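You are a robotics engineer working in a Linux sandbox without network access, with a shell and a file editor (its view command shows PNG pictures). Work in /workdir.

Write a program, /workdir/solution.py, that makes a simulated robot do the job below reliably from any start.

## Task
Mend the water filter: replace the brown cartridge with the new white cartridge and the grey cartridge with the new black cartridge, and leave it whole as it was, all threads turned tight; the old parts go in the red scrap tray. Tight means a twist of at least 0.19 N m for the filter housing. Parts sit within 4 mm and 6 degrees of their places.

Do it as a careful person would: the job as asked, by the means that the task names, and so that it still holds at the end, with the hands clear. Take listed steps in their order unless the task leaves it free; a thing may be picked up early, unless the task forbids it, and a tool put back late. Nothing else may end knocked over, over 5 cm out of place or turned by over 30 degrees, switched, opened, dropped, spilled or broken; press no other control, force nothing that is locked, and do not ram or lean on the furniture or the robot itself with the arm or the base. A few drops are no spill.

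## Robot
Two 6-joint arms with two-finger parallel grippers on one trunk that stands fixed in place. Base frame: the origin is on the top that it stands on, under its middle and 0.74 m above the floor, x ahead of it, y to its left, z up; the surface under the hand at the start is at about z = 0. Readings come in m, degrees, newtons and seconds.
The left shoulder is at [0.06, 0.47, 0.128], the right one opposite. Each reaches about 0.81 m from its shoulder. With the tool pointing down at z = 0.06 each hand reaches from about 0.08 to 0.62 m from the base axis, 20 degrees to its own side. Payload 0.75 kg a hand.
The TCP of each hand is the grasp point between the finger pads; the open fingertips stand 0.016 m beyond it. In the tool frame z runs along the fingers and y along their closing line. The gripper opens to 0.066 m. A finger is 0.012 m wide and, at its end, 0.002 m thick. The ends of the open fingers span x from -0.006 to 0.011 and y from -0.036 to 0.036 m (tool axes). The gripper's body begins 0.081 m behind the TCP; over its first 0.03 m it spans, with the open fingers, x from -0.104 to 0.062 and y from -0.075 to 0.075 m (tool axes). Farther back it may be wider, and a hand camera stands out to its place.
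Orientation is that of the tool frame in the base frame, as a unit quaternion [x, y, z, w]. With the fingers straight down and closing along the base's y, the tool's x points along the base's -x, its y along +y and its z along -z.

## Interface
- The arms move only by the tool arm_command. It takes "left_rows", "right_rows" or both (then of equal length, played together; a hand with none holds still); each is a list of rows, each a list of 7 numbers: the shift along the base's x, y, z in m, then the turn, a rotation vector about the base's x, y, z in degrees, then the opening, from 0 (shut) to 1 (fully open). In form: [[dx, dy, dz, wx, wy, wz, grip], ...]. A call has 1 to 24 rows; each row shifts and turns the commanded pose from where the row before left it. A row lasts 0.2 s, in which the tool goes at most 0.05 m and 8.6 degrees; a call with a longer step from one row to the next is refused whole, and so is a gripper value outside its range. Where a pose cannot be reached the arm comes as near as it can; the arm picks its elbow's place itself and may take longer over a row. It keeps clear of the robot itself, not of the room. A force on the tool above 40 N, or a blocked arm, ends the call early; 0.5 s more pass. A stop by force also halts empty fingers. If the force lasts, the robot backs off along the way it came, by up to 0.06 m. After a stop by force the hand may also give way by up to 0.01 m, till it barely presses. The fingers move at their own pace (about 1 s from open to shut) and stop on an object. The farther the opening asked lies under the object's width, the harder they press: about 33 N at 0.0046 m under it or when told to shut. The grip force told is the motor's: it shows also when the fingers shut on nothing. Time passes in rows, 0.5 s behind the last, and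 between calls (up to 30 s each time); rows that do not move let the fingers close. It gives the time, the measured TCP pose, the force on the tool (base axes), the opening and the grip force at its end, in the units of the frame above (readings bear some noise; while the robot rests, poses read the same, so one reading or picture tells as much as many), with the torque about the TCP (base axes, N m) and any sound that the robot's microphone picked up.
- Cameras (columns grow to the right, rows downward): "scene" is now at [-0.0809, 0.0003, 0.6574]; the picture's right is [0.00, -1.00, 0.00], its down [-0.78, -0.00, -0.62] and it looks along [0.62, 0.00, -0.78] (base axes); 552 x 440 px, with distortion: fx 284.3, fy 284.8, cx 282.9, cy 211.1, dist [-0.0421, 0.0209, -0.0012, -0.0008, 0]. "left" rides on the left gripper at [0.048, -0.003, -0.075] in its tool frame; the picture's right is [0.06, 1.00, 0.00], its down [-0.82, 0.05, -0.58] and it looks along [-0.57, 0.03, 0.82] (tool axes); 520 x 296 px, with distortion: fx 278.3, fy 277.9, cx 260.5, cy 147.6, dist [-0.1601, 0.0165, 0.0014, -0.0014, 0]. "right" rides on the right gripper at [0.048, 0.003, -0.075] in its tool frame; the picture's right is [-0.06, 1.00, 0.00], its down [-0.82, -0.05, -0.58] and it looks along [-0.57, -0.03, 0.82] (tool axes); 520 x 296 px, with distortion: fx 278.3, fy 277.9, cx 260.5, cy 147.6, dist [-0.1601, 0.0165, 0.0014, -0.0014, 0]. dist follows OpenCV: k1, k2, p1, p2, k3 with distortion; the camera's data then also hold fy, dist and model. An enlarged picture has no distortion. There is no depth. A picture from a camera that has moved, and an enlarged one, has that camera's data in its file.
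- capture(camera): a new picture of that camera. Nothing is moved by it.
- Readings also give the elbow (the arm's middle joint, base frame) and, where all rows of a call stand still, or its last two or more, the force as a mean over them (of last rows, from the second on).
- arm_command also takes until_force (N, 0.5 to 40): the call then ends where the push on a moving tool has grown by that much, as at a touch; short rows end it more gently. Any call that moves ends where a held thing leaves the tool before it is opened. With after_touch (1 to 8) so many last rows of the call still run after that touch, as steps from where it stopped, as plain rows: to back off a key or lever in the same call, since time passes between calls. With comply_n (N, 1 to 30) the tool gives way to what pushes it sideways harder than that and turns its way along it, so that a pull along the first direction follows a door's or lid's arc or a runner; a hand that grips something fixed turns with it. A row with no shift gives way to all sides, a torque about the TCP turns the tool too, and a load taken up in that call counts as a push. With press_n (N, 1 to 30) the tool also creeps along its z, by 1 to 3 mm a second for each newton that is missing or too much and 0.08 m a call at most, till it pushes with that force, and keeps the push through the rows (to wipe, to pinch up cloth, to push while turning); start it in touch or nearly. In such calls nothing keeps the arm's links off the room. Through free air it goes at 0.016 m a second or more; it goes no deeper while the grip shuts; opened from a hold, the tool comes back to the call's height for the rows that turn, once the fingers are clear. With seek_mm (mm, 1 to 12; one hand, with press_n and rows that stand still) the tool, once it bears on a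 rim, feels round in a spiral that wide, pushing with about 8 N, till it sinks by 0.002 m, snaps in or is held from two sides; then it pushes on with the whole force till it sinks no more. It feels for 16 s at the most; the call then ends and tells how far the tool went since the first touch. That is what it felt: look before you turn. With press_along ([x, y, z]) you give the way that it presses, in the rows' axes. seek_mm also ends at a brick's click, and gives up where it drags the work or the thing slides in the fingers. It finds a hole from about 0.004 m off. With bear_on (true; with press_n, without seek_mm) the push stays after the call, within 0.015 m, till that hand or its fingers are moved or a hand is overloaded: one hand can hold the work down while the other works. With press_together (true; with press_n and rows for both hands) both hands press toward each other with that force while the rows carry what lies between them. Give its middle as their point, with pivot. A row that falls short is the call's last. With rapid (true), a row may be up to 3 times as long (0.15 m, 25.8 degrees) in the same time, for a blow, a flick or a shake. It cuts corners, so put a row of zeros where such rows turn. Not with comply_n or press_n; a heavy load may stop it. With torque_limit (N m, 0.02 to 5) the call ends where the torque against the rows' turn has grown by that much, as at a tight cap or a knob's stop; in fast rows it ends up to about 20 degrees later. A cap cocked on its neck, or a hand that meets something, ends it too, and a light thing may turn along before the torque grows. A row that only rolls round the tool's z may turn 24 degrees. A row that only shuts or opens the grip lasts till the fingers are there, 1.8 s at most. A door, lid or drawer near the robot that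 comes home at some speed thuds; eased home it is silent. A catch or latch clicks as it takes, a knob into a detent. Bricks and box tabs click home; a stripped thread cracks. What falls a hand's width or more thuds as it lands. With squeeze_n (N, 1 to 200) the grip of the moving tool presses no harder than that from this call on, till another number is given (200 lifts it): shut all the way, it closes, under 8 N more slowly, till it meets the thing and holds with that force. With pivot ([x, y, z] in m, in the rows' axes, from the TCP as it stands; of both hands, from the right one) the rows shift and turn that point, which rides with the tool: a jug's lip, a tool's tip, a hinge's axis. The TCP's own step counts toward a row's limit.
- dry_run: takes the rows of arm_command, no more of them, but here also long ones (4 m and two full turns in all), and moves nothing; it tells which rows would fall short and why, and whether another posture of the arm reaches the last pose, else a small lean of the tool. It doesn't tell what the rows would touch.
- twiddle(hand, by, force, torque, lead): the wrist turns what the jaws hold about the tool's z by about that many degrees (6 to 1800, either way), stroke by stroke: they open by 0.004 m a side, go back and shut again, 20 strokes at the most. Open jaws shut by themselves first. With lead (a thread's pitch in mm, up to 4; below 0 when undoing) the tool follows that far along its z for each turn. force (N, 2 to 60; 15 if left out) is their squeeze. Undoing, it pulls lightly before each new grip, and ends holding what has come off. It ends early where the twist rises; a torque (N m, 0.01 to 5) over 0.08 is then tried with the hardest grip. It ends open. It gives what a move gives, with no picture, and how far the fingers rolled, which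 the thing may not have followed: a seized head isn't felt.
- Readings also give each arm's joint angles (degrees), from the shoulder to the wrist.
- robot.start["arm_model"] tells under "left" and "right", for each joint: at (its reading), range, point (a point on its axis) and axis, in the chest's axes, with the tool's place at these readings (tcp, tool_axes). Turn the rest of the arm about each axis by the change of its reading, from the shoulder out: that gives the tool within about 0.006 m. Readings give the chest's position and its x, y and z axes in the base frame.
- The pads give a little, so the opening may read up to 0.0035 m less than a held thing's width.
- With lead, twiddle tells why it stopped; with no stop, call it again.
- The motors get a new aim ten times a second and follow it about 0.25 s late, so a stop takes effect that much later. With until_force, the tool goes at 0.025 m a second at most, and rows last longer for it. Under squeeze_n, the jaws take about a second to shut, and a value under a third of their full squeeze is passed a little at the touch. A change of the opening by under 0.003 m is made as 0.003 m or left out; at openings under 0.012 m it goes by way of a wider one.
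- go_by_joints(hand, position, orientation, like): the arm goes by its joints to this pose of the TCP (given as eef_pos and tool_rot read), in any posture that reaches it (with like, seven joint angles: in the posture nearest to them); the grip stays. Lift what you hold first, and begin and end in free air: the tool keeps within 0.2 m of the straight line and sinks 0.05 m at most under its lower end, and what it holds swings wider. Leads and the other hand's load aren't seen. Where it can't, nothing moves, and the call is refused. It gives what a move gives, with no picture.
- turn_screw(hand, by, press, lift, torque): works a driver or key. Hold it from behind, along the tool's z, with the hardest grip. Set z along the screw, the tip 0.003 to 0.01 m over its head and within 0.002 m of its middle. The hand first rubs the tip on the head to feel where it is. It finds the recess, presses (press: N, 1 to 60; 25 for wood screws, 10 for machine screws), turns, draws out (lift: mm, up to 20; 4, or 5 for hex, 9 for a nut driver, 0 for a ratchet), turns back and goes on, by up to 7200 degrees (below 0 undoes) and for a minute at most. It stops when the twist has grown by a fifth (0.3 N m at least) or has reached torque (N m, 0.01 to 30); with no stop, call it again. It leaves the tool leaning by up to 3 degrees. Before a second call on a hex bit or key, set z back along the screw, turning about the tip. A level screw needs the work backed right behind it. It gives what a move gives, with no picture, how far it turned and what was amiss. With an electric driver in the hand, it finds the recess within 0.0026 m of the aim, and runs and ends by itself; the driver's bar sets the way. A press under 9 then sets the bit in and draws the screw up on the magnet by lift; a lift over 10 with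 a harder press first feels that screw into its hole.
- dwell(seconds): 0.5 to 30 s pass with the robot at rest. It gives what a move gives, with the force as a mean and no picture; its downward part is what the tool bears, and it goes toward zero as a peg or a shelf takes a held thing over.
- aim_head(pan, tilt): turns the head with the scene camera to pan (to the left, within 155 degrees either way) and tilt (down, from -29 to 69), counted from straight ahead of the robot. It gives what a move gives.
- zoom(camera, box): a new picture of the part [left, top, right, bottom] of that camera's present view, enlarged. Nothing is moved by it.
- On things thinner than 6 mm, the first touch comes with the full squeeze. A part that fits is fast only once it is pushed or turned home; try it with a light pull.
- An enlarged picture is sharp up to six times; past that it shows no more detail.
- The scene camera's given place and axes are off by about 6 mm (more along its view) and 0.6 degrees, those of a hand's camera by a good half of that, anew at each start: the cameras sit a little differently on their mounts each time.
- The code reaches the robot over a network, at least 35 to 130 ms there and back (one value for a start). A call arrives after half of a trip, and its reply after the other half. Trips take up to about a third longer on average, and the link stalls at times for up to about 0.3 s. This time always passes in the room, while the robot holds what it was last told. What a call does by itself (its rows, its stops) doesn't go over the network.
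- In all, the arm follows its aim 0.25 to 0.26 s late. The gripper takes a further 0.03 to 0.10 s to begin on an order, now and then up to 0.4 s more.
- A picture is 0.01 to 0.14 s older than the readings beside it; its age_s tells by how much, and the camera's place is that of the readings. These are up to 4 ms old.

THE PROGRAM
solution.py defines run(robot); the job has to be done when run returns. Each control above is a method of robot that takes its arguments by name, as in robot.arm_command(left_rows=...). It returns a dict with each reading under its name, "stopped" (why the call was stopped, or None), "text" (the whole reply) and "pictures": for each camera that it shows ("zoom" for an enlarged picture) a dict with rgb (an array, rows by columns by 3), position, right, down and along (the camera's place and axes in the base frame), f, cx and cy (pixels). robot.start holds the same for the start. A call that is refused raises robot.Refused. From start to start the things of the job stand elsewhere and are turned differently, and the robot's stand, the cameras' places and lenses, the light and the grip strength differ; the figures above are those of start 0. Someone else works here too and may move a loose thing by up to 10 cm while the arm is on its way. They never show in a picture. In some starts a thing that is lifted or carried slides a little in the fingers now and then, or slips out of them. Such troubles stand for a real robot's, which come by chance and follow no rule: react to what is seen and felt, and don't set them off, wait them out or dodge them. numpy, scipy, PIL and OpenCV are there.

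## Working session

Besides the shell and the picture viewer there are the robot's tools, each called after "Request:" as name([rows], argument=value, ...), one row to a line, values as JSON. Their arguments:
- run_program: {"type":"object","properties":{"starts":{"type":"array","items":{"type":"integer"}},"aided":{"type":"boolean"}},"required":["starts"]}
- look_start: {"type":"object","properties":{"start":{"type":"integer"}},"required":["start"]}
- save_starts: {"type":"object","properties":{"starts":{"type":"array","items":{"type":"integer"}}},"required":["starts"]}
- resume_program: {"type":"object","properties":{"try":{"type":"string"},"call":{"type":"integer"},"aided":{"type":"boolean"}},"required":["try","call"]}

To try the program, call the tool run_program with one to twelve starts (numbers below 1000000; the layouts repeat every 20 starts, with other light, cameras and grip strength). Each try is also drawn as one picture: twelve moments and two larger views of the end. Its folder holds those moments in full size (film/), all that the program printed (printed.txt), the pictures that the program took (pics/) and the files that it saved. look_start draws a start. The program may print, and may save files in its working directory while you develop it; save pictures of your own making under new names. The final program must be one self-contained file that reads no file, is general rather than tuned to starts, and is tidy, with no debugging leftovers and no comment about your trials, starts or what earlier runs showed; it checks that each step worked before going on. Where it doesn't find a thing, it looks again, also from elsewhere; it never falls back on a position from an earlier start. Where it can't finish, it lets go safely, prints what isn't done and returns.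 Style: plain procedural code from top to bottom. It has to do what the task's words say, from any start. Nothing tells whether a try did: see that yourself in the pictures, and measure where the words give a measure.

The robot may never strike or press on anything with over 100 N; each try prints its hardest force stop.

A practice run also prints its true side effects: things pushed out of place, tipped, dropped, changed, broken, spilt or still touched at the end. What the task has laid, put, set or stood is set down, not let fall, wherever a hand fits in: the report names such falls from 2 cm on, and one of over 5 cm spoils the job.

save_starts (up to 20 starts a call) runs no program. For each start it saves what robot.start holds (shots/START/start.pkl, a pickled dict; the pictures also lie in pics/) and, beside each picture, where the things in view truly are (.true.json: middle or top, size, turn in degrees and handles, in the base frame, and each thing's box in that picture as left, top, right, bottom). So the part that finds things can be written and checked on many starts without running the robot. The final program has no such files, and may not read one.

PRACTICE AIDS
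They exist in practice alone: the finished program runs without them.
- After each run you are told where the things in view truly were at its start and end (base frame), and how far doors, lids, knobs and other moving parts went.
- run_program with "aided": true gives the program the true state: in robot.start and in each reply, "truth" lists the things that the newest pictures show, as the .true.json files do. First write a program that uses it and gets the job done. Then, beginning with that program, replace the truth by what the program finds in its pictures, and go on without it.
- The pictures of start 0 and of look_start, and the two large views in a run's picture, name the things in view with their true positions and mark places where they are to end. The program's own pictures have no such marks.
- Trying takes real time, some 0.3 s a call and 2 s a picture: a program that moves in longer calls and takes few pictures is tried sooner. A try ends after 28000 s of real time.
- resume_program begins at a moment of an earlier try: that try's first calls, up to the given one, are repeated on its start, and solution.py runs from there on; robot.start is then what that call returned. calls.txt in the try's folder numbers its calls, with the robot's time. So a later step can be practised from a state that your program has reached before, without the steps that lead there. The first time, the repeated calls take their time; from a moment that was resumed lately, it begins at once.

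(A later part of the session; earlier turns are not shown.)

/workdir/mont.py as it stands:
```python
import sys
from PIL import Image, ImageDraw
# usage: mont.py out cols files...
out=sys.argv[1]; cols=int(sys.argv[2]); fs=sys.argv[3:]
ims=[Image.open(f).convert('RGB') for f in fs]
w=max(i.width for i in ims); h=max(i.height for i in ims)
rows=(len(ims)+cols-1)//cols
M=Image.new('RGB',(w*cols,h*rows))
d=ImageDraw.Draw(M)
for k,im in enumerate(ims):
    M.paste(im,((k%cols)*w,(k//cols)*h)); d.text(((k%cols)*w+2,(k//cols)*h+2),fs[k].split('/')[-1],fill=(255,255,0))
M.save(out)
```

```bash
cd /workdir && cat dev/lib0.py && echo ------- && cat dev/t0.py && echo ------ && cat dev/fit1.py
```

```text
import numpy as np, time, pickle, json
from scipy.spatial.transform import Rotation as Rot
np.set_printoptions(precision=4,suppress=True,linewidth=200)
S={}
def begin(robot):
    S['robot']=robot; S['r']=robot.start; S['grip']={'left':1.0,'right':1.0}
    for h in ('left','right'):
        if robot.start[h+'_finger_force']>3: S['grip'][h]=0.0
        else: S['grip'][h]=min(1,robot.start[h+'_opening']/0.066)
    S['n']=0
def call(name,**k):
    r=getattr(S['robot'],name)(**k); S['n']+=1
    if 'left_eef_pos' in r: S['r']=r
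    if 'truth' in r: S['truth']=r['truth']
    return r
def pose(h):
    r=S['r']; return np.array(r[h+'_eef_pos']),Rot.from_quat(r[h+'_tool_rot']).as_matrix()
def toolR(az,tilt=0):
    return Rot.from_euler('ZY',[az,-tilt],degrees=True).as_matrix()@np.diag([-1.,1,-1])
def radial(h,p):
    return np.degrees(np.arctan2(p[1]-(0.47 if h=='left' else -0.47),p[0]-0.06))
def show(h,tag=''):
    r=S['r']; p,R=pose(h)
    extra=[l for l in r['text'].split('\n') if not l.startswith(('clock','left_','right_','chest','head','left joints','right joints'))]
    print(S['n'],tag,r['clock'],p,'z',R[:,2].round(3),'F',r[h+'_wrist_force'],'T',r[h+'_ft_torque'],'op',r[h+'_opening'],r[h+'_finger_force'],r['stopped'],extra)
def shift(h,d,w=(0,0,0),n=None,step=0.03,astep=6,**k):
    d=np.array(d,float); w=np.array(w,float)
    if n is None: n=max(1,int(np.ceil(max(np.linalg.norm(d)/step,np.linalg.norm(w)/astep))))
    row=list(d/n)+list(w/n)+[S['grip'][h]]
    while n>0:
        m=min(n,24); n-=m
        r=call('arm_command',**{h+'_rows':[row]*m},**k)
        if r['stopped']: break
    return r
def goto(h,p,R=None,fix=1,**k):
    for i in range(1+fix):
        p0,R0=pose(h)
        if R is None: R=R0
        d=np.array(p)-p0; w=Rot.from_matrix(R@R0.T).as_rotvec(degrees=True)
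        if i and np.linalg.norm(d)<0.001 and np.linalg.norm(w)<0.5: break
        r=shift(h,d,w,**k)
        if r['stopped']: print('STOP',r['stopped']); break
    return r
def grip(h,g,**k):
    S['grip'][h]=g
    return call('arm_command',**{h+'_rows':[[0,0,0,0,0,0,g]]},**k)
LOG=[]
def snap(cam,tag=''):
    r=call('capture',camera=cam); LOG.append((tag,cam,r['pictures'][cam],S['r'],r.get('truth'))); return r['pictures'][cam]
def proj(pic,P):
    P=np.asarray(P,float)-pic['position']
    x=P@pic['right']/(P@pic['along']); y=P@pic['down']/(P@pic['along'])
    if 'dist' in pic:
        k1,k2,p1,p2,k3=pic['dist']; r2=x*x+y*y; g=1+k1*r2+k2*r2*r2
        x,y=x*g+2*p1*x*y+p2*(r2+2*x*x),y*g+p1*(r2+2*y*y)+2*p2*x*y
    return np.stack([pic['cx']+pic['f']*x,pic['cy']+pic.get('fy',pic['f'])*y],-1)
def zoom(cam,ref,P,half,tag=''):
    u,v=proj(ref,P); hw=half*ref['f']/((np.array(P)-ref['position'])@ref['along'])
    H,W=ref['rgb'].shape[:2]; hh=hw*H/W
    u=np.clip(u,hw,W-hw); v=np.clip(v,hh,H-hh)
    r=call('zoom',camera=cam,box=[float(u-hw),float(v-hh),float(u+hw),float(v+hh)])
    LOG.append((tag,cam+'zoom',r['pictures']['zoom'],S['r'],r.get('truth'))); return r['pictures']['zoom']
def truth(*names,skip=('[0.33, 0.02, 0.115]',)):
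    for t in S.get('truth',[]):
        if any(n in t['name'] for n in names) and 'centre' in t and str(t['centre']) not in skip: print('     T',t['name'],t['centre'],t['yaw'],t['tilt'])
def save(): pickle.dump(LOG,open('log.pkl','wb'))
def sh(h): return np.array([0.06,0.47 if h=='left' else -0.47,0.128])
def reach(h,p,R): return np.linalg.norm(np.array(p)-0.2*R[:,2]-sh(h))
def T(name):
    return [np.array(t['centre']) for t in S['truth'] if name in t['name'] and 'centre' in t]
def home(h):
    p,R=pose(h); s=1 if h=='left' else -1
    goto(h,[0.28,0.5*s,0.33],toolR(0),fix=0,step=0.04)
-------
import numpy as np, pickle, cv2, json
from scipy.spatial.transform import Rotation as Rot
np.set_printoptions(precision=4,suppress=True,linewidth=200)
def proj(pic,P):
    P=np.asarray(P,float)-pic['position']
    x=P@pic['right']/(P@pic['along']); y=P@pic['down']/(P@pic['along'])
    if 'dist' in pic:
        k1,k2,p1,p2,k3=pic['dist']; r2=x*x+y*y; g=1+k1*r2+k2*r2*r2
        x,y=x*g+2*p1*x*y+p2*(r2+2*x*x),y*g+p1*(r2+2*y*y)+2*p2*x*y
    return np.stack([pic['cx']+pic['f']*x,pic['cy']+pic.get('fy',pic['f'])*y],-1)
def ray(pic,uv):
    uv=np.atleast_2d(np.asarray(uv,float))
    x=(uv[:,0]-pic['cx'])/pic['f']; y=(uv[:,1]-pic['cy'])/pic.get('fy',pic['f'])
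    if 'dist' in pic:
        K=np.eye(3); o=cv2.undistortPoints(np.stack([x,y],-1)[:,None],K,np.array(pic['dist']))[:,0]; x,y=o.T
    return x[:,None]*pic['right']+y[:,None]*pic['down']+pic['along']
def hit(pic,uv,axis,val):
    d=ray(pic,uv); t=(val-pic['position'][axis])/d[:,axis]; return pic['position']+t[:,None]*d
def circle(c,r,n=90):
    a=np.linspace(0,2*np.pi,n); return np.array(c)+np.stack([r*np.cos(a),r*np.sin(a),0*a],-1)
def draw(img,uv,col,s=1):
    for p in uv:
        if abs(p).max()<1e4: cv2.circle(img,(int((p[0]+.5)*s*8-4),int((p[1]+.5)*s*8-4)),6,col,-1,cv2.LINE_AA,3)
def big(pic,s): return cv2.resize(np.ascontiguousarray(pic['rgb']),None,fx=s,fy=s,interpolation=cv2.INTER_CUBIC)
def put(name,img): cv2.imwrite('/workdir/pics/'+name+'.png',img[...,::-1])
------
import sys; sys.path.insert(0,'/workdir/dev')
from t0 import *
def lathe(profile,n=48):
    a=np.arange(n)*2*np.pi/n
    return np.array([[r*np.cos(t),r*np.sin(t),z] for z,r in profile for t in a])
def slab(hx,hy,corner,levels):
    out=[]
    for z,inset in levels:
        for k,(sx,sy) in enumerate(((1,1),(-1,1),(-1,-1),(1,-1))):
            for t in np.linspace(0,np.pi/2,7)+k*np.pi/2:
                r=max(corner-inset,1e-5)
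                out.append([sx*(hx-corner)+r*np.cos(t),sy*(hy-corner)+r*np.sin(t),z])
    return np.array(out)
D0=dict(kr=.0205,cr=.031,cz0=.102,cz1=.112,cr2=.027,cz2=.116,lr=.0395,lz1=.016,lr2=.030,lz2=.026,rr=.039,rz0=.030,rz1=.036,
        hx=.008,hy=.040,hz0=.054,hr=.003,vx=.049,vy=.119,vz=.054,vc=.012,ve=.005,bias=0.,ktop=.134,lz0=0.)
def shapes(d):
    e=d['ve']; hr=d['hr']
    return dict(
     housing=[('blue',lathe([(d['cz2'],d['kr']),(d['ktop'],d['kr'])])),('blue',lathe([(d['cz0'],d['cr']),(d['cz1'],d['cr']),(d['cz2'],d['cr2'])])),
              (None,lathe([(d['lz2'],.0305),(d['cz0'],.0305)])),('blue',lathe([(d['lz0'],d['lr']),(d['lz1'],d['lr']),(d['lz2'],d['lr2'])]))],
     socket=[('blue',lathe([(d['rz0'],d['rr']),(d['rz1'],d['rr'])])),(None,lathe([(.036,.034),(.060,.034)]))],
     post=[(None,lathe([(.03,.012),(.18,.011)]))],
     cover=[('blue',slab(d['hx'],d['hy'],hr,[(d['hz0'],0),(.072-hr,0),(.072-.3*hr,.3*hr),(.072,hr)])),
            ('white',slab(d['vx'],d['vy'],d['vc'],[(0,0),(d['vz']-e,0),(d['vz']-.3*e,.3*e),(d['vz'],e)]))])
def tone(c):
    l=np.log(c+12.); return np.stack([l[...,0]-l[...,1],l[...,2]-l[...,1],l.mean(-1)],-1)
def like(t,kind):
    if kind=='blue': return (t[...,1]-t[...,0]>0.85)&(t[...,1]>0.1)
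    if kind=='green': return (t[...,0]<-0.45)&(t[...,1]<-0.1)
    if kind=='white': return (abs(t[...,0])<0.22)&(abs(t[...,1])<0.4)&(t[...,2]>4.2)
    if kind=='dark': return t[...,2]<3.95
    return t[...,2]>0
def flat(pic,P):
    c=(P-pic['position'])@np.stack([pic['right'],pic['down'],pic['along']],1); return c[:,:2]/np.maximum(c[:,2:],1e-3)
def rim(pic,V,gap=3):
    xy=flat(pic,V); idx=cv2.convexHull(xy.astype(np.float32)*100,returnPoints=False)[:,0]; nxt=np.roll(idx,-1)
    ln=np.linalg.norm(xy[nxt]-xy[idx],axis=1)*pic['f']; cum=np.r_[0,np.cumsum(ln)]
    n=int(np.clip(cum[-1]/gap,12,200)); s=(np.arange(n)+.5)*cum[-1]/n; k=np.searchsorted(cum,s)-1
    return idx[k],nxt[k],((s-cum[k])/ln[k])[:,None],xy[idx]
def depth_in(hull,xy):
    e=np.roll(hull,-1,0)-hull; e=e/(np.linalg.norm(e,axis=1)[:,None]+1e-12)
    return (e[None,:,0]*(xy[:,None,1]-hull[None,:,1])-e[None,:,1]*(xy[:,None,0]-hull[None,:,0])).min(1)
def find_edges(img,uv,nrm,kind,L):
    t=np.arange(-L-4,L+5.); xy=(uv[:,None]+t[None,:,None]*nrm[:,None]).astype(np.float32)
    c=cv2.remap(img,xy[...,0],xy[...,1],cv2.INTER_LINEAR,borderValue=(np.nan,)*3)
    ci=(c[:,1:-7]+c[:,2:-6])/2; co=(c[:,6:-2]+c[:,7:-1])/2; ti,to=tone(ci),tone(co)
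    near=np.linalg.norm((tone(c[:,3:-5])-tone(c[:,5:-3]))*[1,1,.5],axis=-1)
    step=np.linalg.norm((ti-to)*[1,1,.0 if kind=='white' else .5],axis=-1)
    good=like(ti,kind)&(step>0.2)&(to[...,2]>3.9)
    if kind in('blue','green','dark'): good&=~like(to,kind)
    score=np.where(good,near*np.exp(-(t[4:-4]/L)**2),0); score=np.nan_to_num(score); j=score.argmax(1); i=np.arange(len(uv))
    for _ in range(2):
        w=c[i[:,None],j[:,None]+np.arange(1,8)]**2; a,b=ci[i,j]**2,co[i,j]**2; d=a-b
        frac=np.clip(((w-b[:,None])*d[:,None]).sum(-1)/((d*d).sum(-1)[:,None]+1e-6),0,1)
        e=t[j+4]-3.5+frac.sum(1); j=np.clip(np.round(np.nan_to_num(e)).astype(int)+L,0,2*L)
    return e,(score.max(1)>0)&np.isfinite(e)
def moved(pic,x,about):
    R=Rot.from_rotvec(x[3:]).as_matrix(); q=dict(pic)
    q['position']=about+R@(pic['position']-about)+x[:3]
    for k in ('right','down','along'): q[k]=R@pic[k]
    return q
def world(bodies,SH): return [(bi,kind,V@R.T+p) for bi,(name,p,R) in enumerate(bodies) for kind,V in SH[name]]
def measure(q,pieces,L):
    img=q['rgb'].astype(np.float32); rims=[rim(q,V) for _,_,V in pieces]
    dist=[np.linalg.norm(V.mean(0)-q['position']) for _,_,V in pieces]; out=[]
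    for i,(bi,kind,V) in enumerate(pieces):
        if kind is None: continue
        a,b,w,_=rims[i]; P=V[a]*(1-w)+V[b]*w; xy=flat(q,P); k=np.linalg.norm(xy,axis=1)<1.2
        for j,(_,kj,_) in enumerate(pieces):
            if j!=i and (kj==kind or dist[j]<dist[i]): k&=depth_in(rims[j][3],xy)<-3/q['f']
        if not k.any(): continue
        a,b,w,P=a[k],b[k],w[k],P[k]
        uv=proj(q,P); tg=proj(q,P+1e-3*(V[b]-V[a]))-uv; n=np.stack([tg[:,1],-tg[:,0]],-1); n/=np.linalg.norm(n,axis=1)[:,None]
        e,ok=find_edges(img,uv,n,kind,L)
        out.append((i,a[ok],b[ok],w[ok],n[ok],(uv+e[:,None]*n)[ok]))
    return out
def points(M,pieces): return np.concatenate([pieces[i][2][a]*(1-w)+pieces[i][2][b]*w for i,a,b,w,n,U in M])
def lin(q,M,pieces,about):
    P=points(M,pieces); N=np.concatenate([m[4] for m in M]); U=np.concatenate([m[5] for m in M]); uv=proj(q,P)
    g=np.stack([((proj(q,P+1e-5*e)-uv)*N).sum(1)/1e-5 for e in np.eye(3)],1)
    return ((uv-U)*N).sum(1),-np.hstack([g,np.cross(P-about,g)]),g,P
def comp(x,dx): return np.r_[x[:3]+dx[:3],(Rot.from_rotvec(dx[3:])*Rot.from_rotvec(x[3:])).as_rotvec()]
def fit_cam(pic,bodies,SH,about,x,sig,Ls=(6,4,3),bias=0):
    pieces=world(bodies,SH); W0=np.diag(1/np.repeat(sig,3)**2)
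    for L in Ls:
        M=measure(moved(pic,x,about),pieces,L)
        for it in range(3):
            r,J,g,P=lin(moved(pic,x,about),M,pieces,about+x[:3]); r=r+bias; sc=max(.5,L/5); w=1/(1+(r/sc)**2)/sc**2*0.15
            H=J.T@(J*w[:,None])+W0; x=comp(x,-np.linalg.solve(H,J.T@(w*r)+W0@x))
    return x,M,r,H
I3=np.eye(3)
def filt(cs,cover=False):
    B=[('post',np.r_[np.mean(cs,0),0],I3)]
    for c in cs: B+=[('socket',np.r_[c,0],I3),('housing',np.r_[c,.048],I3)]
    if cover: B+=[('cover',np.r_[np.mean(cs,0),.14],I3)]
    return B
def overlay(q,bodies,SH,M,s=1.5):
    im=big(q,s)
    for bi,kind,V in world(bodies,SH):
        if kind:
            a,b,w,_=rim(q,V); P=V[a]*(1-w)+V[b]*w; P=P[np.linalg.norm(flat(q,P),axis=1)<1.3]
            if len(P): draw(im,proj(q,P),(255,255,0),s)
    for m in M: draw(im,m[5],(255,0,0),s)
    return im
def sheet(name,ims,cols):
    h=max(i.shape[0] for i in ims); w=max(i.shape[1] for i in ims); rows=-(-len(ims)//cols); S=np.zeros((h*rows,w*cols,3),np.uint8)
    for k,i in enumerate(ims): S[k//cols*h:k//cols*h+i.shape[0],k%cols*w:k%cols*w+i.shape[1]]=i
    put(name,S)
```

```bash
cd /workdir && cat dev/joints.py && echo ------- && cat /tmp/f.py && echo ------ && cat dev/dims.py && echo ----- && cat dev/e5.py
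```

```text
import sys; sys.path.insert(0,'/workdir/dev')
from fit1 import *
views=pickle.load(open('/tmp/views2.pkl','rb'))
def chain(m,q):
    R=np.eye(3); t=np.zeros(3); ax=[];pt=[]
    for i in (0,1,3,4,5,6):
        a=np.array(m['axis'][i]); p=np.array(m['point'][i]); ax.append(R@a); pt.append(R@p+t)
        Q=Rot.from_rotvec(a*np.radians(q[i]-m['at'][i])).as_matrix()
        t=R@(p-Q@p)+t; R=R@Q
    o=np.array([0,0,.128])
    return np.array(ax),np.array(pt)+o,R@np.array(m['tcp'])+t+o
for s in (0,5,8,12,18,19):
    model=pickle.load(open(f'runs/012_start{s}/log.pkl','rb'))[-1][2]
    for h in ('left','right'):
        V=[v for v in views if v['s']==s and v['cam']==h and v['n']>90 and v['med']<.4]
        out=[]
        for mode in ('const','joint','sag'):
            As=[]
            for v in V:
                ax,pt,tcp=chain(model[h],v['r'][h+'_joint angles']); p=v['about']; R=Rot.from_quat(v['r'][h+'_tool_rot']).as_matrix()
                J=np.vstack([np.cross(ax,p-pt).T,ax.T]); c=v['pic']['position']
                Mt=np.zeros((6,6)); Mt[:3,:3]=R; Mt[3:,3:]=R; Mt[:3,3:]=np.cross(R.T,p-c).T
                g=np.array([0,0,-1.]); com=[(pt[1]+pt[2])/2,(pt[2]+pt[4])/2,(pt[4]+p)/2]; ms=[.8,.8,.9]
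                tau=np.array([sum(ms[k]*9.8*ax[j]@np.cross(com[k]-pt[j],g) for k in range(3) if k>=[0,0,1,2,2,2][j]) for j in range(6)])
                if mode=='const': A=np.eye(6); sg=[.02]*3+[.1]*3
                elif mode=='joint': A=np.hstack([J,Mt]); sg=[.05]*6+[.004]*3+[.006]*3
                else: A=np.hstack([J,Mt,(J*tau)[:,[1,2,3,4]]]); sg=[.05]*6+[.004]*3+[.006]*3+[.005,.01,.03,.03]
                As.append(A)
            Ws=[np.linalg.inv(np.linalg.inv(v['H'])+np.diag([.0005]*3+[.002]*3)**2) for v in V]
            N=sum(A.T@W@A for A,W in zip(As,Ws))+np.diag(1/np.array(sg)**2); th=np.linalg.solve(N,sum(A.T@W@v['x'] for A,W,v in zip(As,Ws,V)))
            e=np.array([v['x']-A@th for A,v in zip(As,V)])
            out.append('%s %s %s'%(mode,(e[:,:3].std(0)*1e3).round(1),np.degrees(e[:,3:].std(0)).round(2)))
            if mode=='joint': t1=th
        print(s,h,len(V),' | '.join(out)); print('     dq',np.degrees(t1[:6]).round(2),'mount',(t1[6:9]*1e3).round(1),np.degrees(t1[9:12]).round(1),'sag',np.degrees(th[12:]).round(2))
-------
import sys; sys.path.insert(0,'/workdir/dev')
from fit1 import *
mount={(0,'left'):[1.4,-2.1,-3],(0,'right'):[-.4,7,4.4],(5,'left'):[2.9,.4,-7.6],(5,'right'):[9.5,.7,-7],(8,'left'):[-2.3,-2.7,-.1],(8,'right'):[-4.2,-2.3,-6],(12,'left'):[.2,3,-3.8],(12,'right'):[1,-3.8,-5.9],(18,'left'):[1.4,-2.8,-3.3],(18,'right'):[.7,4.2,.7],(19,'left'):[-3.8,2.6,-1.4],(19,'right'):[-1.7,1.2,3.8]}
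def fingers(d):
    return {'f':[('dark',np.array([[x,s*y,z] for z,xs,ys in ((.016,(d['xa'],d['xb']),(d['y0'],d['y0']+d['t0'])),(-.012,(d['xa1'],d['xb1']),(d['y0'],d['y1']))) for x in xs for y in ys])) for s in (1,-1)]}
d=dict(xa=-.006,xb=.006,y0=.033,t0=.002,xa1=-.014,xb1=.025,y1=.046)
V=[]
for s in (0,5,8,12,18,19):
    for l in pickle.load(open(f'runs/012_start{s}/log.pkl','rb')):
        if l[0]=='tips' and 'zoom' in l[1]:
            h=l[1][:-4]; p=np.array(l[3][h+'_eef_pos']); R=Rot.from_quat(l[3][h+'_tool_rot']).as_matrix(); q=dict(l[2])
            q['position']=(q['position']-p)@R
            for k in('right','down','along'): q[k]=q[k]@R
            V.append(dict(k=(s,h),pic=q,x=np.r_[np.array(mount[s,h])/1e3,0,0,0]))
B=[('f',np.zeros(3),I3)]; keys=['xb','t0','xa1','xb1','y1']; sig=np.array([.005,.004])
for it in range(6):
    SH=fingers(d); A=np.zeros((len(keys),)*2); b=np.zeros(len(keys)); rs=[]; SHk=[fingers({**d,k:d[k]+1e-5}) for k in keys]
    for v in V:
        ab=v['pic']['position']
        x,M,r,H=fit_cam(v['pic'],B,SH,ab,v['x'],sig,Ls=(25,12,6) if it<3 else (8,4)); v['x']=x; v['M']=M
        q=moved(v['pic'],x,ab); r,J,g,P=lin(q,M,world(B,SH),ab+x[:3])
        K=np.stack([((points(M,world(B,s))-P)*g).sum(1)/1e-5 for s in SHk],1)
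        w=1/(1+(r/(3 if it<3 else 1))**2); C=J.T@(K*w[:,None]); W0=1/np.repeat(sig,3)**2; Hi=np.linalg.inv(J.T@(J*w[:,None])+np.diag(W0))
        A+=K.T@(K*w[:,None])-C.T@Hi@C; b+=K.T@(w*r)-C.T@Hi@(J.T@(w*r)+x*W0); rs.append(np.median(abs(r)))
    dd=-np.linalg.solve(A+np.eye(len(keys))/.003**2,b)
    for k,e in zip(keys,dd): d[k]+=e
print(np.mean(rs).round(2),{k:round(float(d[k]),4) for k in d})
E_=np.array([v['x'][:3]*1e3-mount[v['k']] for v in V]); print(E_.mean(0),E_.std(0),np.mean([v['x'][:3]*1e3 for v in V],0))
sheet('z',[overlay(moved(v['pic'],v['x'],v['pic']['position']),B,SH,v['M'],1) for v in V[:4]],2)
------
import sys; sys.path.insert(0,'/workdir/dev')
from fit1 import *
views=pickle.load(open('/tmp/views.pkl','rb'))
d=dict(D0); keys=['kr','cr','cz0','cz1','lr','lz1','rr','rz0','rz1','lz0','bias']
for it in range(5):
    SH=shapes(d); A=np.zeros((len(keys),)*2); b=np.zeros(len(keys)); rs=[]
    SHk=[shapes({**d,k:d[k]+1e-5}) for k in keys]
    for v in views:
        B=filt(v['cs']); sig=np.array([.015,.08] if v['tag']=='cal' else [.006,.01])
        x,M,r,H=fit_cam(v['pic'],B,SH,v['about'],v['x'],sig,bias=d['bias']); v['x']=x; v['H']=H; v['M']=M; v['med']=np.median(abs(r)); v['n']=len(r)
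        q=moved(v['pic'],x,v['about']); r,J,g,P=lin(q,M,world(B,SH),v['about']+x[:3]); r=r+d['bias']
        K=np.stack([((points(M,world(B,s))-P)*g).sum(1)/1e-5 if k!='bias' else np.ones(len(r)) for k,s in zip(keys,SHk)],1)
        w=1/(1+(r/.6)**2)/.36*.15; C=J.T@(K*w[:,None]); Hi=np.linalg.inv(H)
        A+=K.T@(K*w[:,None])-C.T@Hi@C; b+=K.T@(w*r)-C.T@Hi@(J.T@(w*r)+x/np.repeat(sig,3)**2); rs.append(v['med'])
    A+=np.diag([1/(.002 if k!='bias' else .5)**2 for k in keys]); dd=-np.linalg.solve(A,b)
    for k,e in zip(keys,dd): d[k]+=e
    print(np.mean(rs).round(3),{k:round(float(d[k]),4) for k in keys})
pickle.dump(views,open('/tmp/views2.pkl','wb')); pickle.dump(d,open('/tmp/d.pkl','wb'))
sheet('z',[overlay(moved(v['pic'],v['x'],v['about']),filt(v['cs']),SH,v['M'],1.0) for v in [views[i] for i in (1,5,22,37,45,72)]],3)
-----
def run(robot):
    begin(robot); S['truth']=robot.start['truth']
    C=T('cover')[0]; H=C+[0,0,0.031]
    h='left' if C[1]>0 else 'right'; s=1 if h=='left' else -1; o='right' if s>0 else 'left'
    home(o); home(h); sc=snap('scene'); zoom('scene',sc,C,0.14,'cover')
    for k in ('left','right'):
        snap(k,'tips'); r=call('zoom',camera=k,box=[130,30,390,178]); LOG.append(('tips',k+'zoom',r['pictures']['zoom'],S['r'],None))
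    t=0
    while reach(h,H+[0,0,0.085],toolR(-90*s,t))>0.59: t+=2
    R=toolR(-90*s,t); print('tilt',t)
    goto(h,H+[0,0,0.06]-0.05*R[:,2],R); snap(h,'handle'); goto(h,H-0.03*R[:,2],R); snap(h,'handle'); goto(h,H,R,step=0.01); snap(h,'handle')
    grip(h,0); show(h); snap(h,'handle'); shift(h,[0,0,0.08],step=0.01); show(h); snap('scene'); truth('cover')
    P=np.array([0.32,0.60,0.067]) if s>0 else np.array([0.49,-0.45,0.067])
    R2=toolR(0,t) if s>0 else toolR(60,t)
    goto(h,[0.28,0.3*s,0.3],toolR(-40*s,t),fix=0); goto(h,P+[0,0,0.2],R2,fix=0); goto(h,P+[0,0,0.012],R2); shift(h,[0,0,-0.02],step=0.004,until_force=8); show(h)
    grip(h,0.6); shift(h,[0,0,0.2]); S['grip'][h]=1; home(h); sc=snap('scene'); truth('cover')
    zoom('scene',sc,C+[0,0,-0.07],0.15,'filter')
    for dy in (0.07,-0.07):
        zoom('scene',sc,C+[0,dy,-0.066],0.10,'housing')
    rng=np.random.default_rng(int(C[1]*1000)%97)
    F=C+[0,0,-0.05]
    for h in ('left','right'):
        s=1 if h=='left' else -1; n=0
        while n<16:
            p=np.array([rng.uniform(0.13,0.40),C[1]+s*rng.uniform(0.0,0.3),rng.uniform(0.27,0.33)])
            d=F-p; az=np.degrees(np.arctan2(d[1],d[0]))+rng.uniform(-15,15)
            t=np.clip(np.degrees(np.arctan2(np.hypot(d[0],d[1])+0.06,-d[2]+0.06))-rng.uniform(18,32),0,40)
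            R=toolR(az,t)
            if reach(h,p,R)>0.595 or reach(h,p,R)<0.42 or abs(az-radial(h,p))>75 or p[1]*s<-0.05: continue
            goto(h,p,R,fix=0,step=0.04,astep=8)
            if n%2: shift(h,[0,0,0.012]); 
            call('dwell',seconds=0.5); snap(h,'cal'); n+=1
        home(h)
    LOG.append(('model',None,robot.start['arm_model'],None,robot.start['truth']))
    save()
```

```bash
cd /workdir && ls runs/012_start0 runs/012_start0/film runs/012_start0/pics | head -80; python3 mont.py pics/z.png 4 $(for i in 0 1 2 3 4 5 6 7 8 9 10 11; do ls shots/$i/pics/*scene*.png; done); cat shots/0/pics/000_scene.true.json | head -120
```

```text
runs/012_start0:
calls.txt
film
film.png
log.pkl
pics
printed.txt
solution.py

runs/012_start0/film:
00_0s.png
01_9s.png
02_15s.png
03_29s.png
04_41s.png
05_54s.png
06_66s.png
07_78s.png
08_92s.png
09_109s.png
10_122s.png
11_137s.png

runs/012_start0/pics:
000_left.json
000_left.png
000_right.json
000_right.png
000_scene.json
000_scene.png
003_scene.json
003_scene.png
004_zoom.json
004_zoom.png
005_left.json
005_left.png
006_zoom.json
006_zoom.png
007_right.json
007_right.png
008_zoom.json
008_zoom.png
011_left.json
011_left.png
015_left.json
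015_left.png
018_left.json
018_left.png
020_left.json
020_left.png
023_scene.json
023_scene.png
034_scene.json
034_scene.png
035_zoom.json
035_zoom.png
036_zoom.json
036_zoom.png
037_zoom.json
037_zoom.png
040_left.json
040_left.png
045_left.json
045_left.png
048_left.json
048_left.png
053_left.json
053_left.png
056_left.json
056_left.png
061_left.json
061_left.png
064_left.json
064_left.png
069_left.json
069_left.png
072_left.json
072_left.png
077_left.json
077_left.png
{"time_s": 0.0, "things": [{"name": "white cartridge", "centre": [0.144, 0.128, 0.06], "size": [0.046, 0.044, 0.12], "yaw": 6.0, "tilt": 0, "foot_top_z": [0.0, 0.12], "box": [209, 279, 241, 320]}, {"name": "black cartridge", "centre": [0.356, 0.31, 0.06], "size": [0.046, 0.044, 0.12], "yaw": 30.0, "tilt": 0, "foot_top_z": [0.0, 0.12], "box": [149, 198, 182, 240]}, {"name": "filter housing", "centre": [0.33, 0.16, 0.115], "size": [0.079, 0.079, 0.134], "yaw": -90.0, "tilt": 0, "foot_top_z": [0.048, 0.182], "box": [207, 226, 239, 244]}, {"name": "filter housing", "centre": [0.33, 0.02, 0.115], "size": [0.079, 0.079, 0.134], "yaw": -90.0, "tilt": 0, "foot_top_z": [0.048, 0.182], "box": [262, 226, 294, 244]}, {"name": "white filter cover", "centre": [0.33, 0.09, 0.176], "size": [0.238, 0.098, 0.072], "yaw": -90.0, "tilt": 0, "foot_top_z": [0.14, 0.212], "box": [187, 179, 301, 226]}, {"name": "brown cartridge", "centre": [0.33, 0.16, 0.096], "size": [0.046, 0.044, 0.12], "yaw": -90.0, "tilt": 0, "foot_top_z": [0.036, 0.156], "box": [213, 226, 232, 235]}, {"name": "grey cartridge", "centre": [0.33, 0.02, 0.096], "size": [0.046, 0.044, 0.12], "yaw": -90.0, "tilt": 0, "foot_top_z": [0.036, 0.156], "box": [269, 226, 287, 236]}, {"name": "red scrap tray", "top": [0.27, -0.22, 0.004], "size": [0.194, 0.164], "yaw":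 -90.0}, {"name": "leaflet", "centre": [0.569, 0.396, 0.133], "size": [0.42, 0.193, 0.265], "yaw": -100.0, "tilt": 0, "foot_top_z": [0.0, 0.265], "box": [68, 84, 235, 206]}, {"name": "red scrap tray", "centre": [0.27, -0.22, 0.02], "size": [0.2, 0.17, 0.04], "yaw": -90.0, "tilt": 0, "foot_top_z": [0.0, 0.04], "box": [331, 225, 425, 293]}]}
```

View /workdir/pics/z.png

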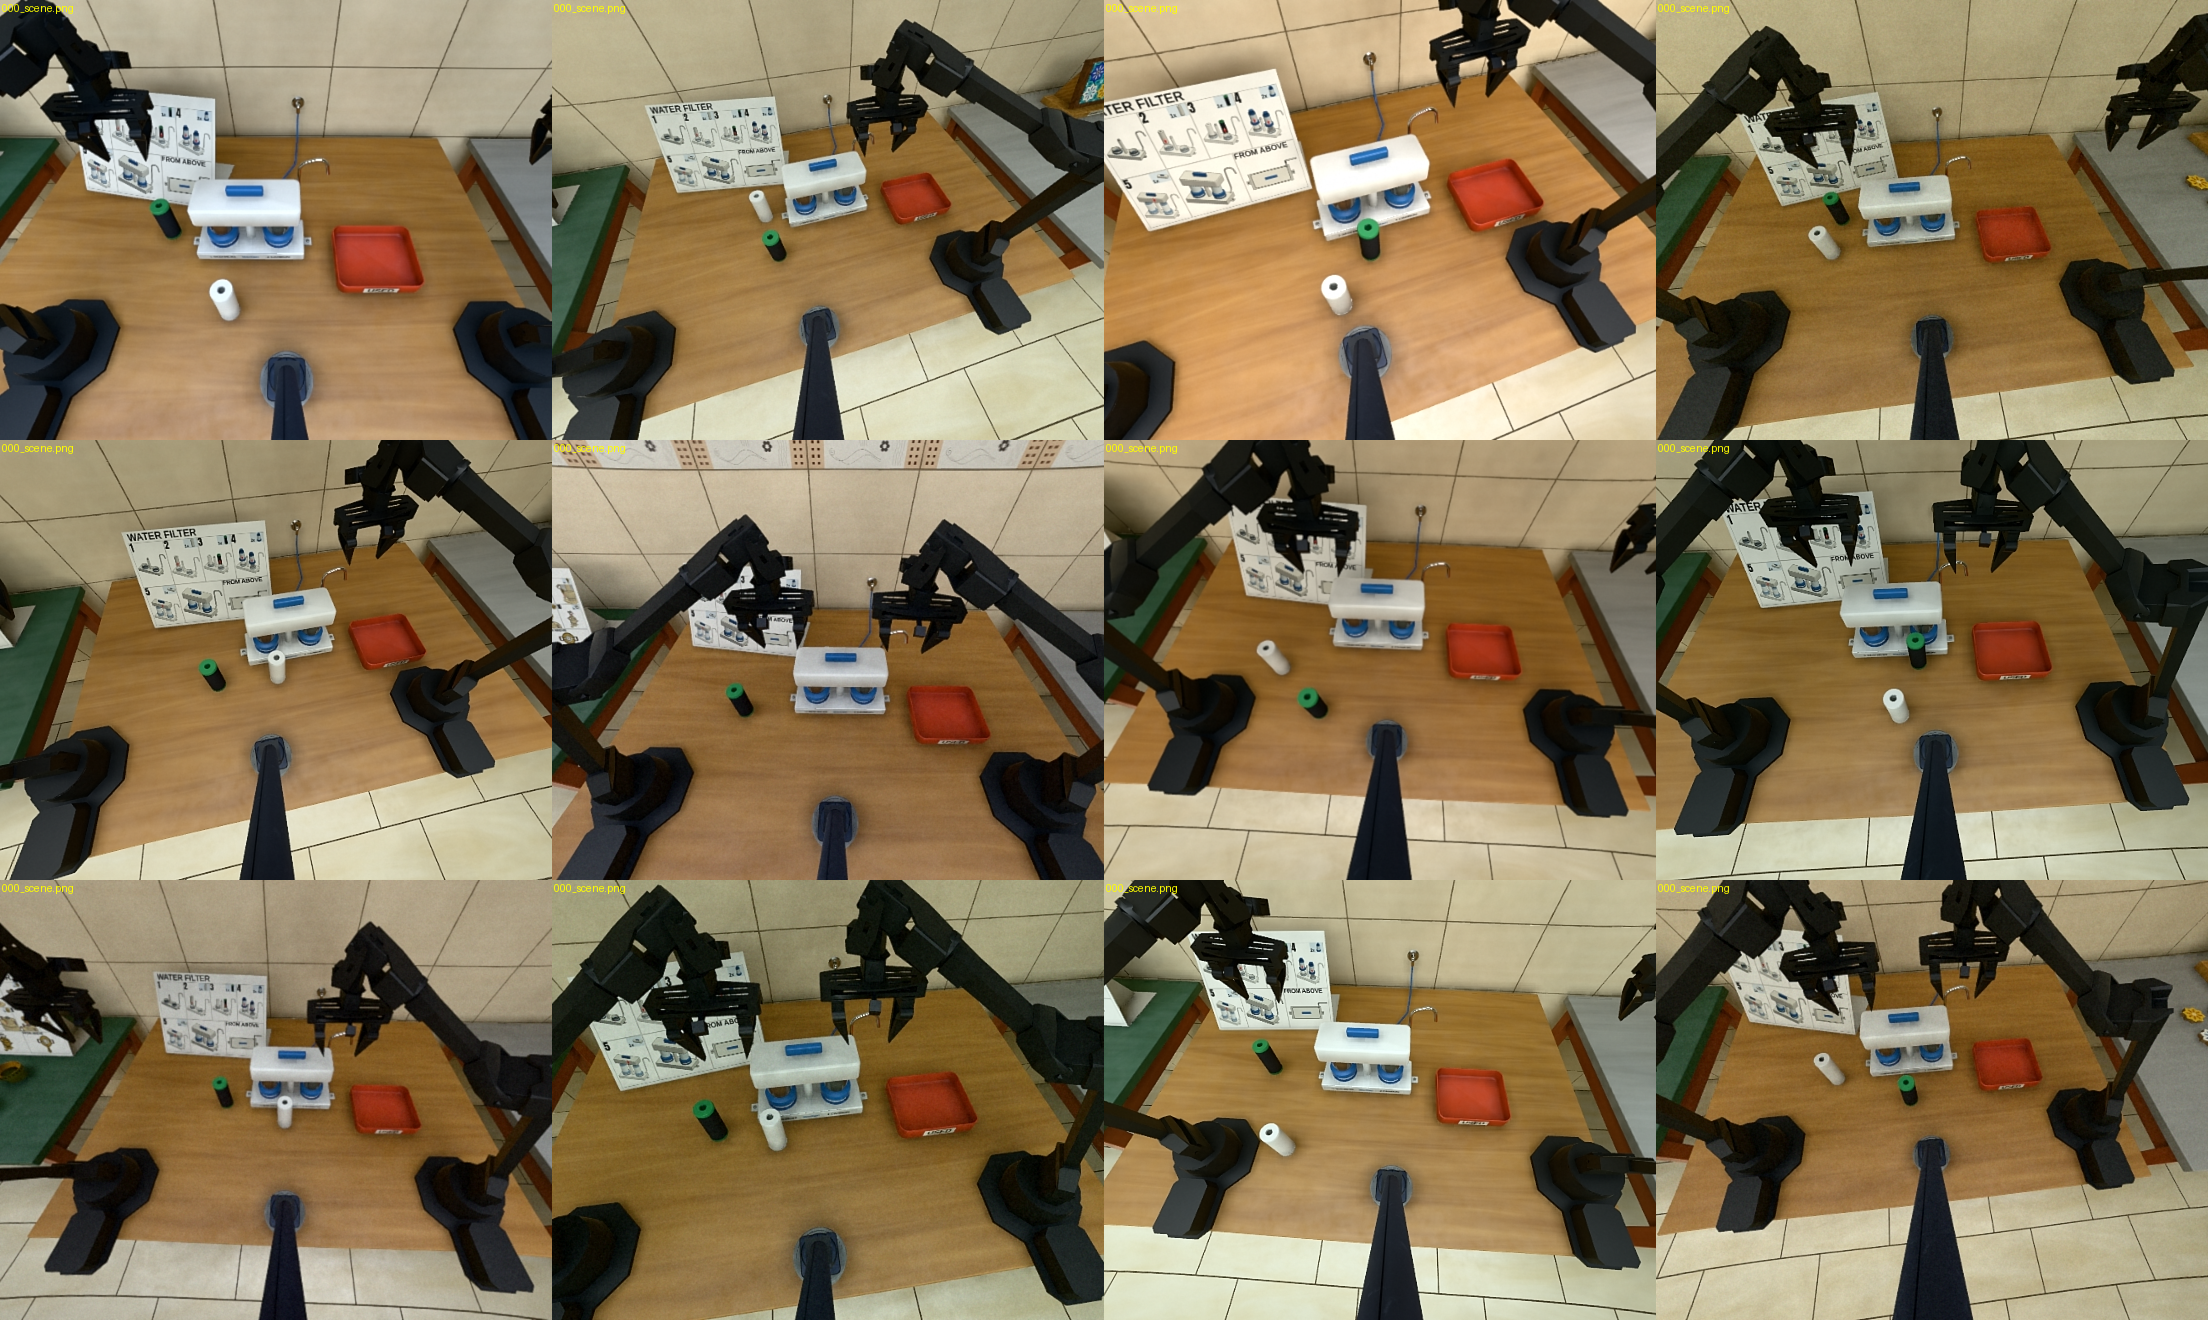

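```bash
cd /workdir && ls runs/002_start1/pics runs/003_start1/pics runs/004_start0/pics | grep png; ls runs/011_start0/pics | grep png; python3 mont.py pics/z.png 3 $(ls runs/003_start1/pics/*zoom*.png | head -6)
```

```text
000_left.png
000_right.png
000_scene.png
000_left.png
000_right.png
000_scene.png
001_zoom.png
002_zoom.png
003_zoom.png
004_zoom.png
005_zoom.png
006_zoom.png
007_zoom.png
008_zoom.png
000_left.png
000_right.png
000_scene.png
036_left.png
037_zoom.png
134_zoom.png
135_scene.png
137_zoom.png
139_zoom.png
140_left.png
144_scene.png
146_scene.png
150_scene.png
151_zoom.png
154_left.png
159_left.png
161_left.png
166_zoom.png
168_zoom.png
170_zoom.png
171_left.png
```

View /workdir/pics/z.png

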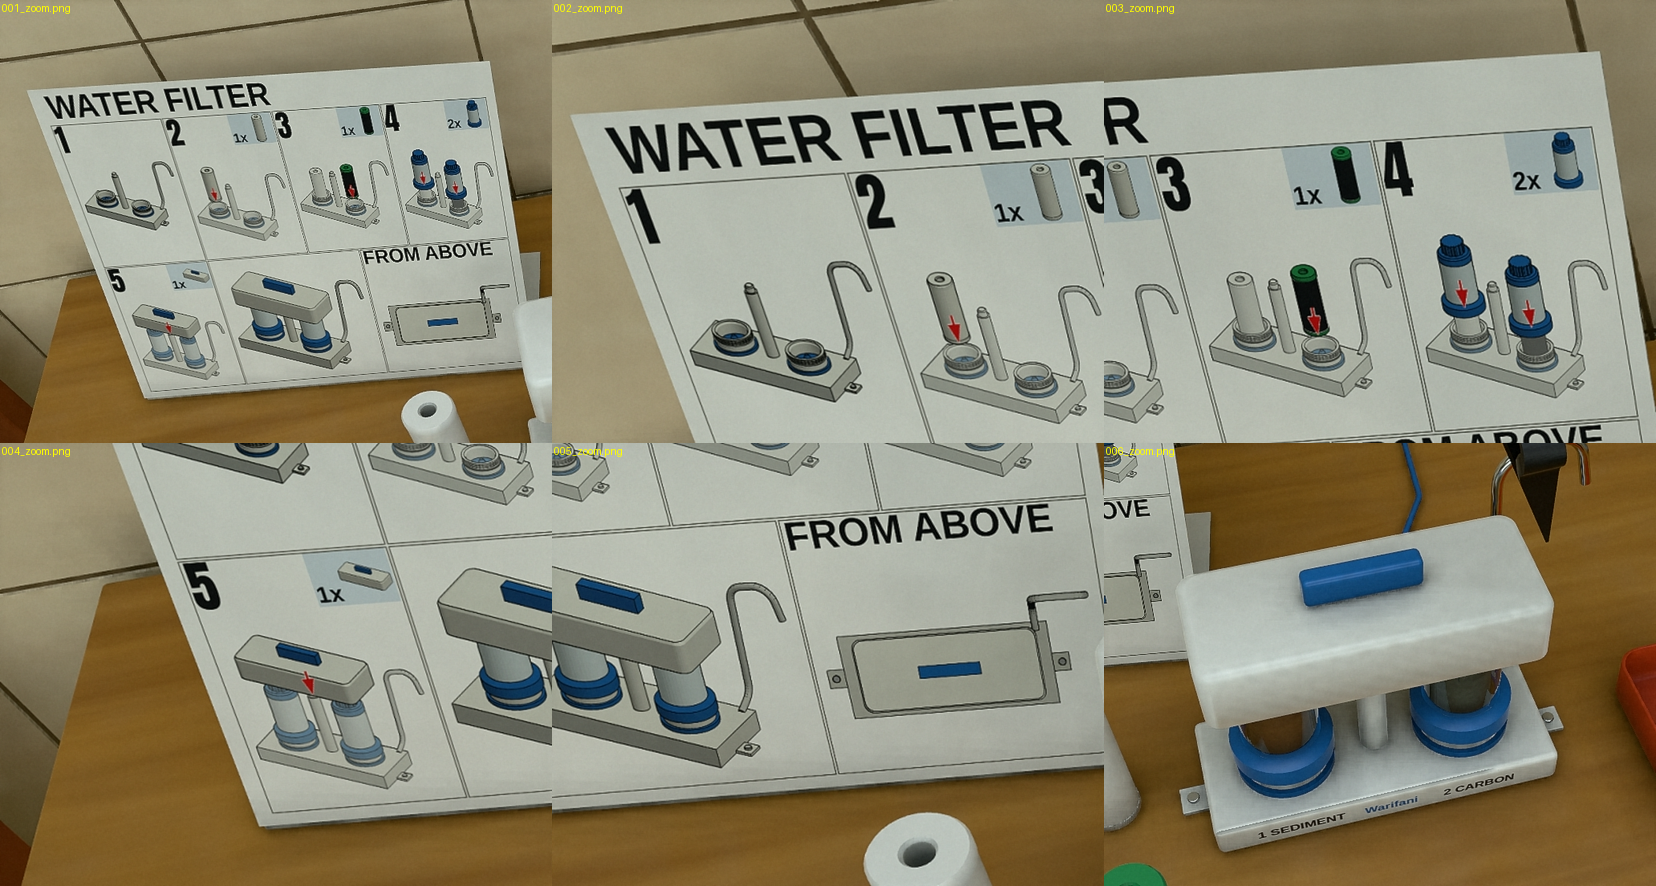

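```bash
cd /workdir && cat dev/e3.py; echo ----; cat dev/e4.py; echo ---; cat runs/010_start0/printed.txt | cut -c1-260 | tail -50; cat runs/010_start0/calls.txt | tail -50
```

```text
def run(robot):
    begin(robot); h='left'
    sc=snap('scene')
    K=np.array([0.3315,0.161,0.193]); az=radial(h,K)
    S['grip'][h]=0.85
    for i in range(6):
        goto(h,K+[0,0,0.001*i],toolR(az-60),astep=8); show(h,'back')
        grip(h,0); show(h,'shut')
        for j in range(2):
            shift(h,[0,0,0.002],[0,0,60],astep=8); show(h,'turn'); truth('housing')
        p,R=pose(h)
        shift(h,[0,0,0.006],step=0.002); show(h,'pull'); truth('housing')
        if pose(h)[0][2]-p[2]>0.003: break
        shift(h,[0,0,-0.006],step=0.002)
        grip(h,0.85)
    zoom('scene',sc,[0.33,0.16,0.06],0.06)
    save()
----
def run(robot):
    begin(robot); h='left'
    sc=snap('scene')
    shift(h,[0,0,0.03],step=0.01); show(h,'up'); truth('housing','brown'); zoom('scene',sc,[0.33,0.16,0.11],0.11)
    shift(h,[0,0,0.08],step=0.01); show(h,'up'); truth('housing','brown'); zoom('scene',sc,[0.33,0.16,0.17],0.14); snap(h)
    p,R=pose(h)
    goto(h,[0.21,0.47-0.06,p[2]],toolR(0),fix=0); show(h,'over'); 
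    goto(h,[0.30,0.42,0.16],toolR(0)); snap('scene'); truth('housing')
    shift(h,[0,0,-0.04],step=0.004,until_force=10); show(h,'down'); snap('scene'); truth('housing')
    grip(h,0.85); shift(h,[0,0,0.12]); grip(h,1); snap('scene'); truth('housing')
    zoom('scene',sc,[0.33,0.16,0.10],0.09)
    K=np.array([0.33,0.16,0.156]); az=radial(h,K)
    u=np.array([np.cos(np.radians(az)),np.sin(np.radians(az)),0])
    goto(h,K+[0,0,0.08]-0.05*u,toolR(az)); snap(h)
    goto(h,K+[0,0,0.03],toolR(az)); goto(h,K+[0,0,-0.012],toolR(az),step=0.01); snap(h)
    grip(h,0); show(h,'shut'); snap(h); truth('brown')
    for i in range(4):
        shift(h,[0,0,0.005]); show(h,'up'); truth('brown')
    zoom('scene',sc,[0.33,0.16,0.10],0.09)
    shift(h,[0,0,0.03]); zoom('scene',sc,[0.33,0.16,0.07],0.06); truth('brown')
    shift(h,[0,0,0.07]); zoom('scene',sc,[0.33,0.16,0.05],0.05); snap(h)
    save()
---
3 back 263.9 [0.335  0.1603 0.1903] z [-0.015  0.004 -1.   ] F [10.1, -10.0, 4.5] T [0.17, 0.22, 0.01] op 0.0561 0.1 None []
4 shut 265.0 [0.3314 0.1608 0.1903] z [-0.023  0.011 -1.   ] F [1.7, -3.4, 1.1] T [0.06, 0.09, -0.03] op 0.0379 34.0 None []
5 turn 267.2 [0.3314 0.1599 0.1911] z [ 0.003  0.025 -1.   ] F [0.5, -1.0, -4.1] T [-0.32, 0.01, -0.01] op 0.0379 32.9 None []
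     T filter housing [0.33, 0.16, 0.124] -62.0 1
6 turn 269.4 [0.3324 0.1619 0.2009] z [ 0.006  0.039 -0.999] F [-7.6, 9.3, -6.9] T [-0.22, -0.22, -0.05] op 0.0379 32.9 None []
     T filter housing [0.33, 0.161, 0.134] -2.0 1
7 pull 270.6 [0.3315 0.161  0.2081] z [ 0.004  0.039 -0.999] F [-8.1, 9.3, -6.3] T [-0.24, -0.16, -0.03] op 0.0379 33.1 None []
     T filter housing [0.329, 0.161, 0.141] -1.0 2
63 78.5 s twiddle
64 78.6 s capture
65 95.9 s twiddle
66 95.9 s capture
67 166.9 s twiddle
68 166.9 s capture
69 201.9 s twiddle
70 201.9 s capture
71 201.9 s capture
72 206.9 s arm_command
73 207.7 s arm_command
74 209.3 s arm_command
75 211.5 s arm_command
76 213.6 s arm_command
77 214.8 s arm_command
78 215.9 s arm_command
79 217.5 s arm_command
80 221.1 s arm_command
81 222.0 s arm_command
82 223.7 s arm_command
83 225.8 s arm_command
84 228.0 s arm_command
85 229.2 s arm_command
86 230.3 s arm_command
87 231.7 s arm_command
88 235.2 s arm_command
89 236.0 s arm_command
90 237.7 s arm_command
91 239.8 s arm_command
92 242.1 s arm_command
93 243.2 s arm_command
94 244.4 s arm_command
95 245.8 s arm_command
96 249.3 s arm_command
97 250.1 s arm_command
98 251.2 s arm_command
99 253.4 s arm_command
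100 255.5 s arm_command
101 256.7 s arm_command
102 257.8 s arm_command
103 259.4 s arm_command
104 259.5 s zoom
105 259.5 s capture
106 263.1 s arm_command
107 263.9 s arm_command
108 265.0 s arm_command
109 267.2 s arm_command
110 269.4 s arm_command
111 270.6 s arm_command
112 270.6 s zoom
```

```bash
cd /workdir && python3 mont.py pics/z.png 3 runs/011_start0/pics/{134_zoom,137_zoom,139_zoom,140_left,151_zoom,154_left,159_left,166_zoom,171_left}.png
```

```text
(no output)
```

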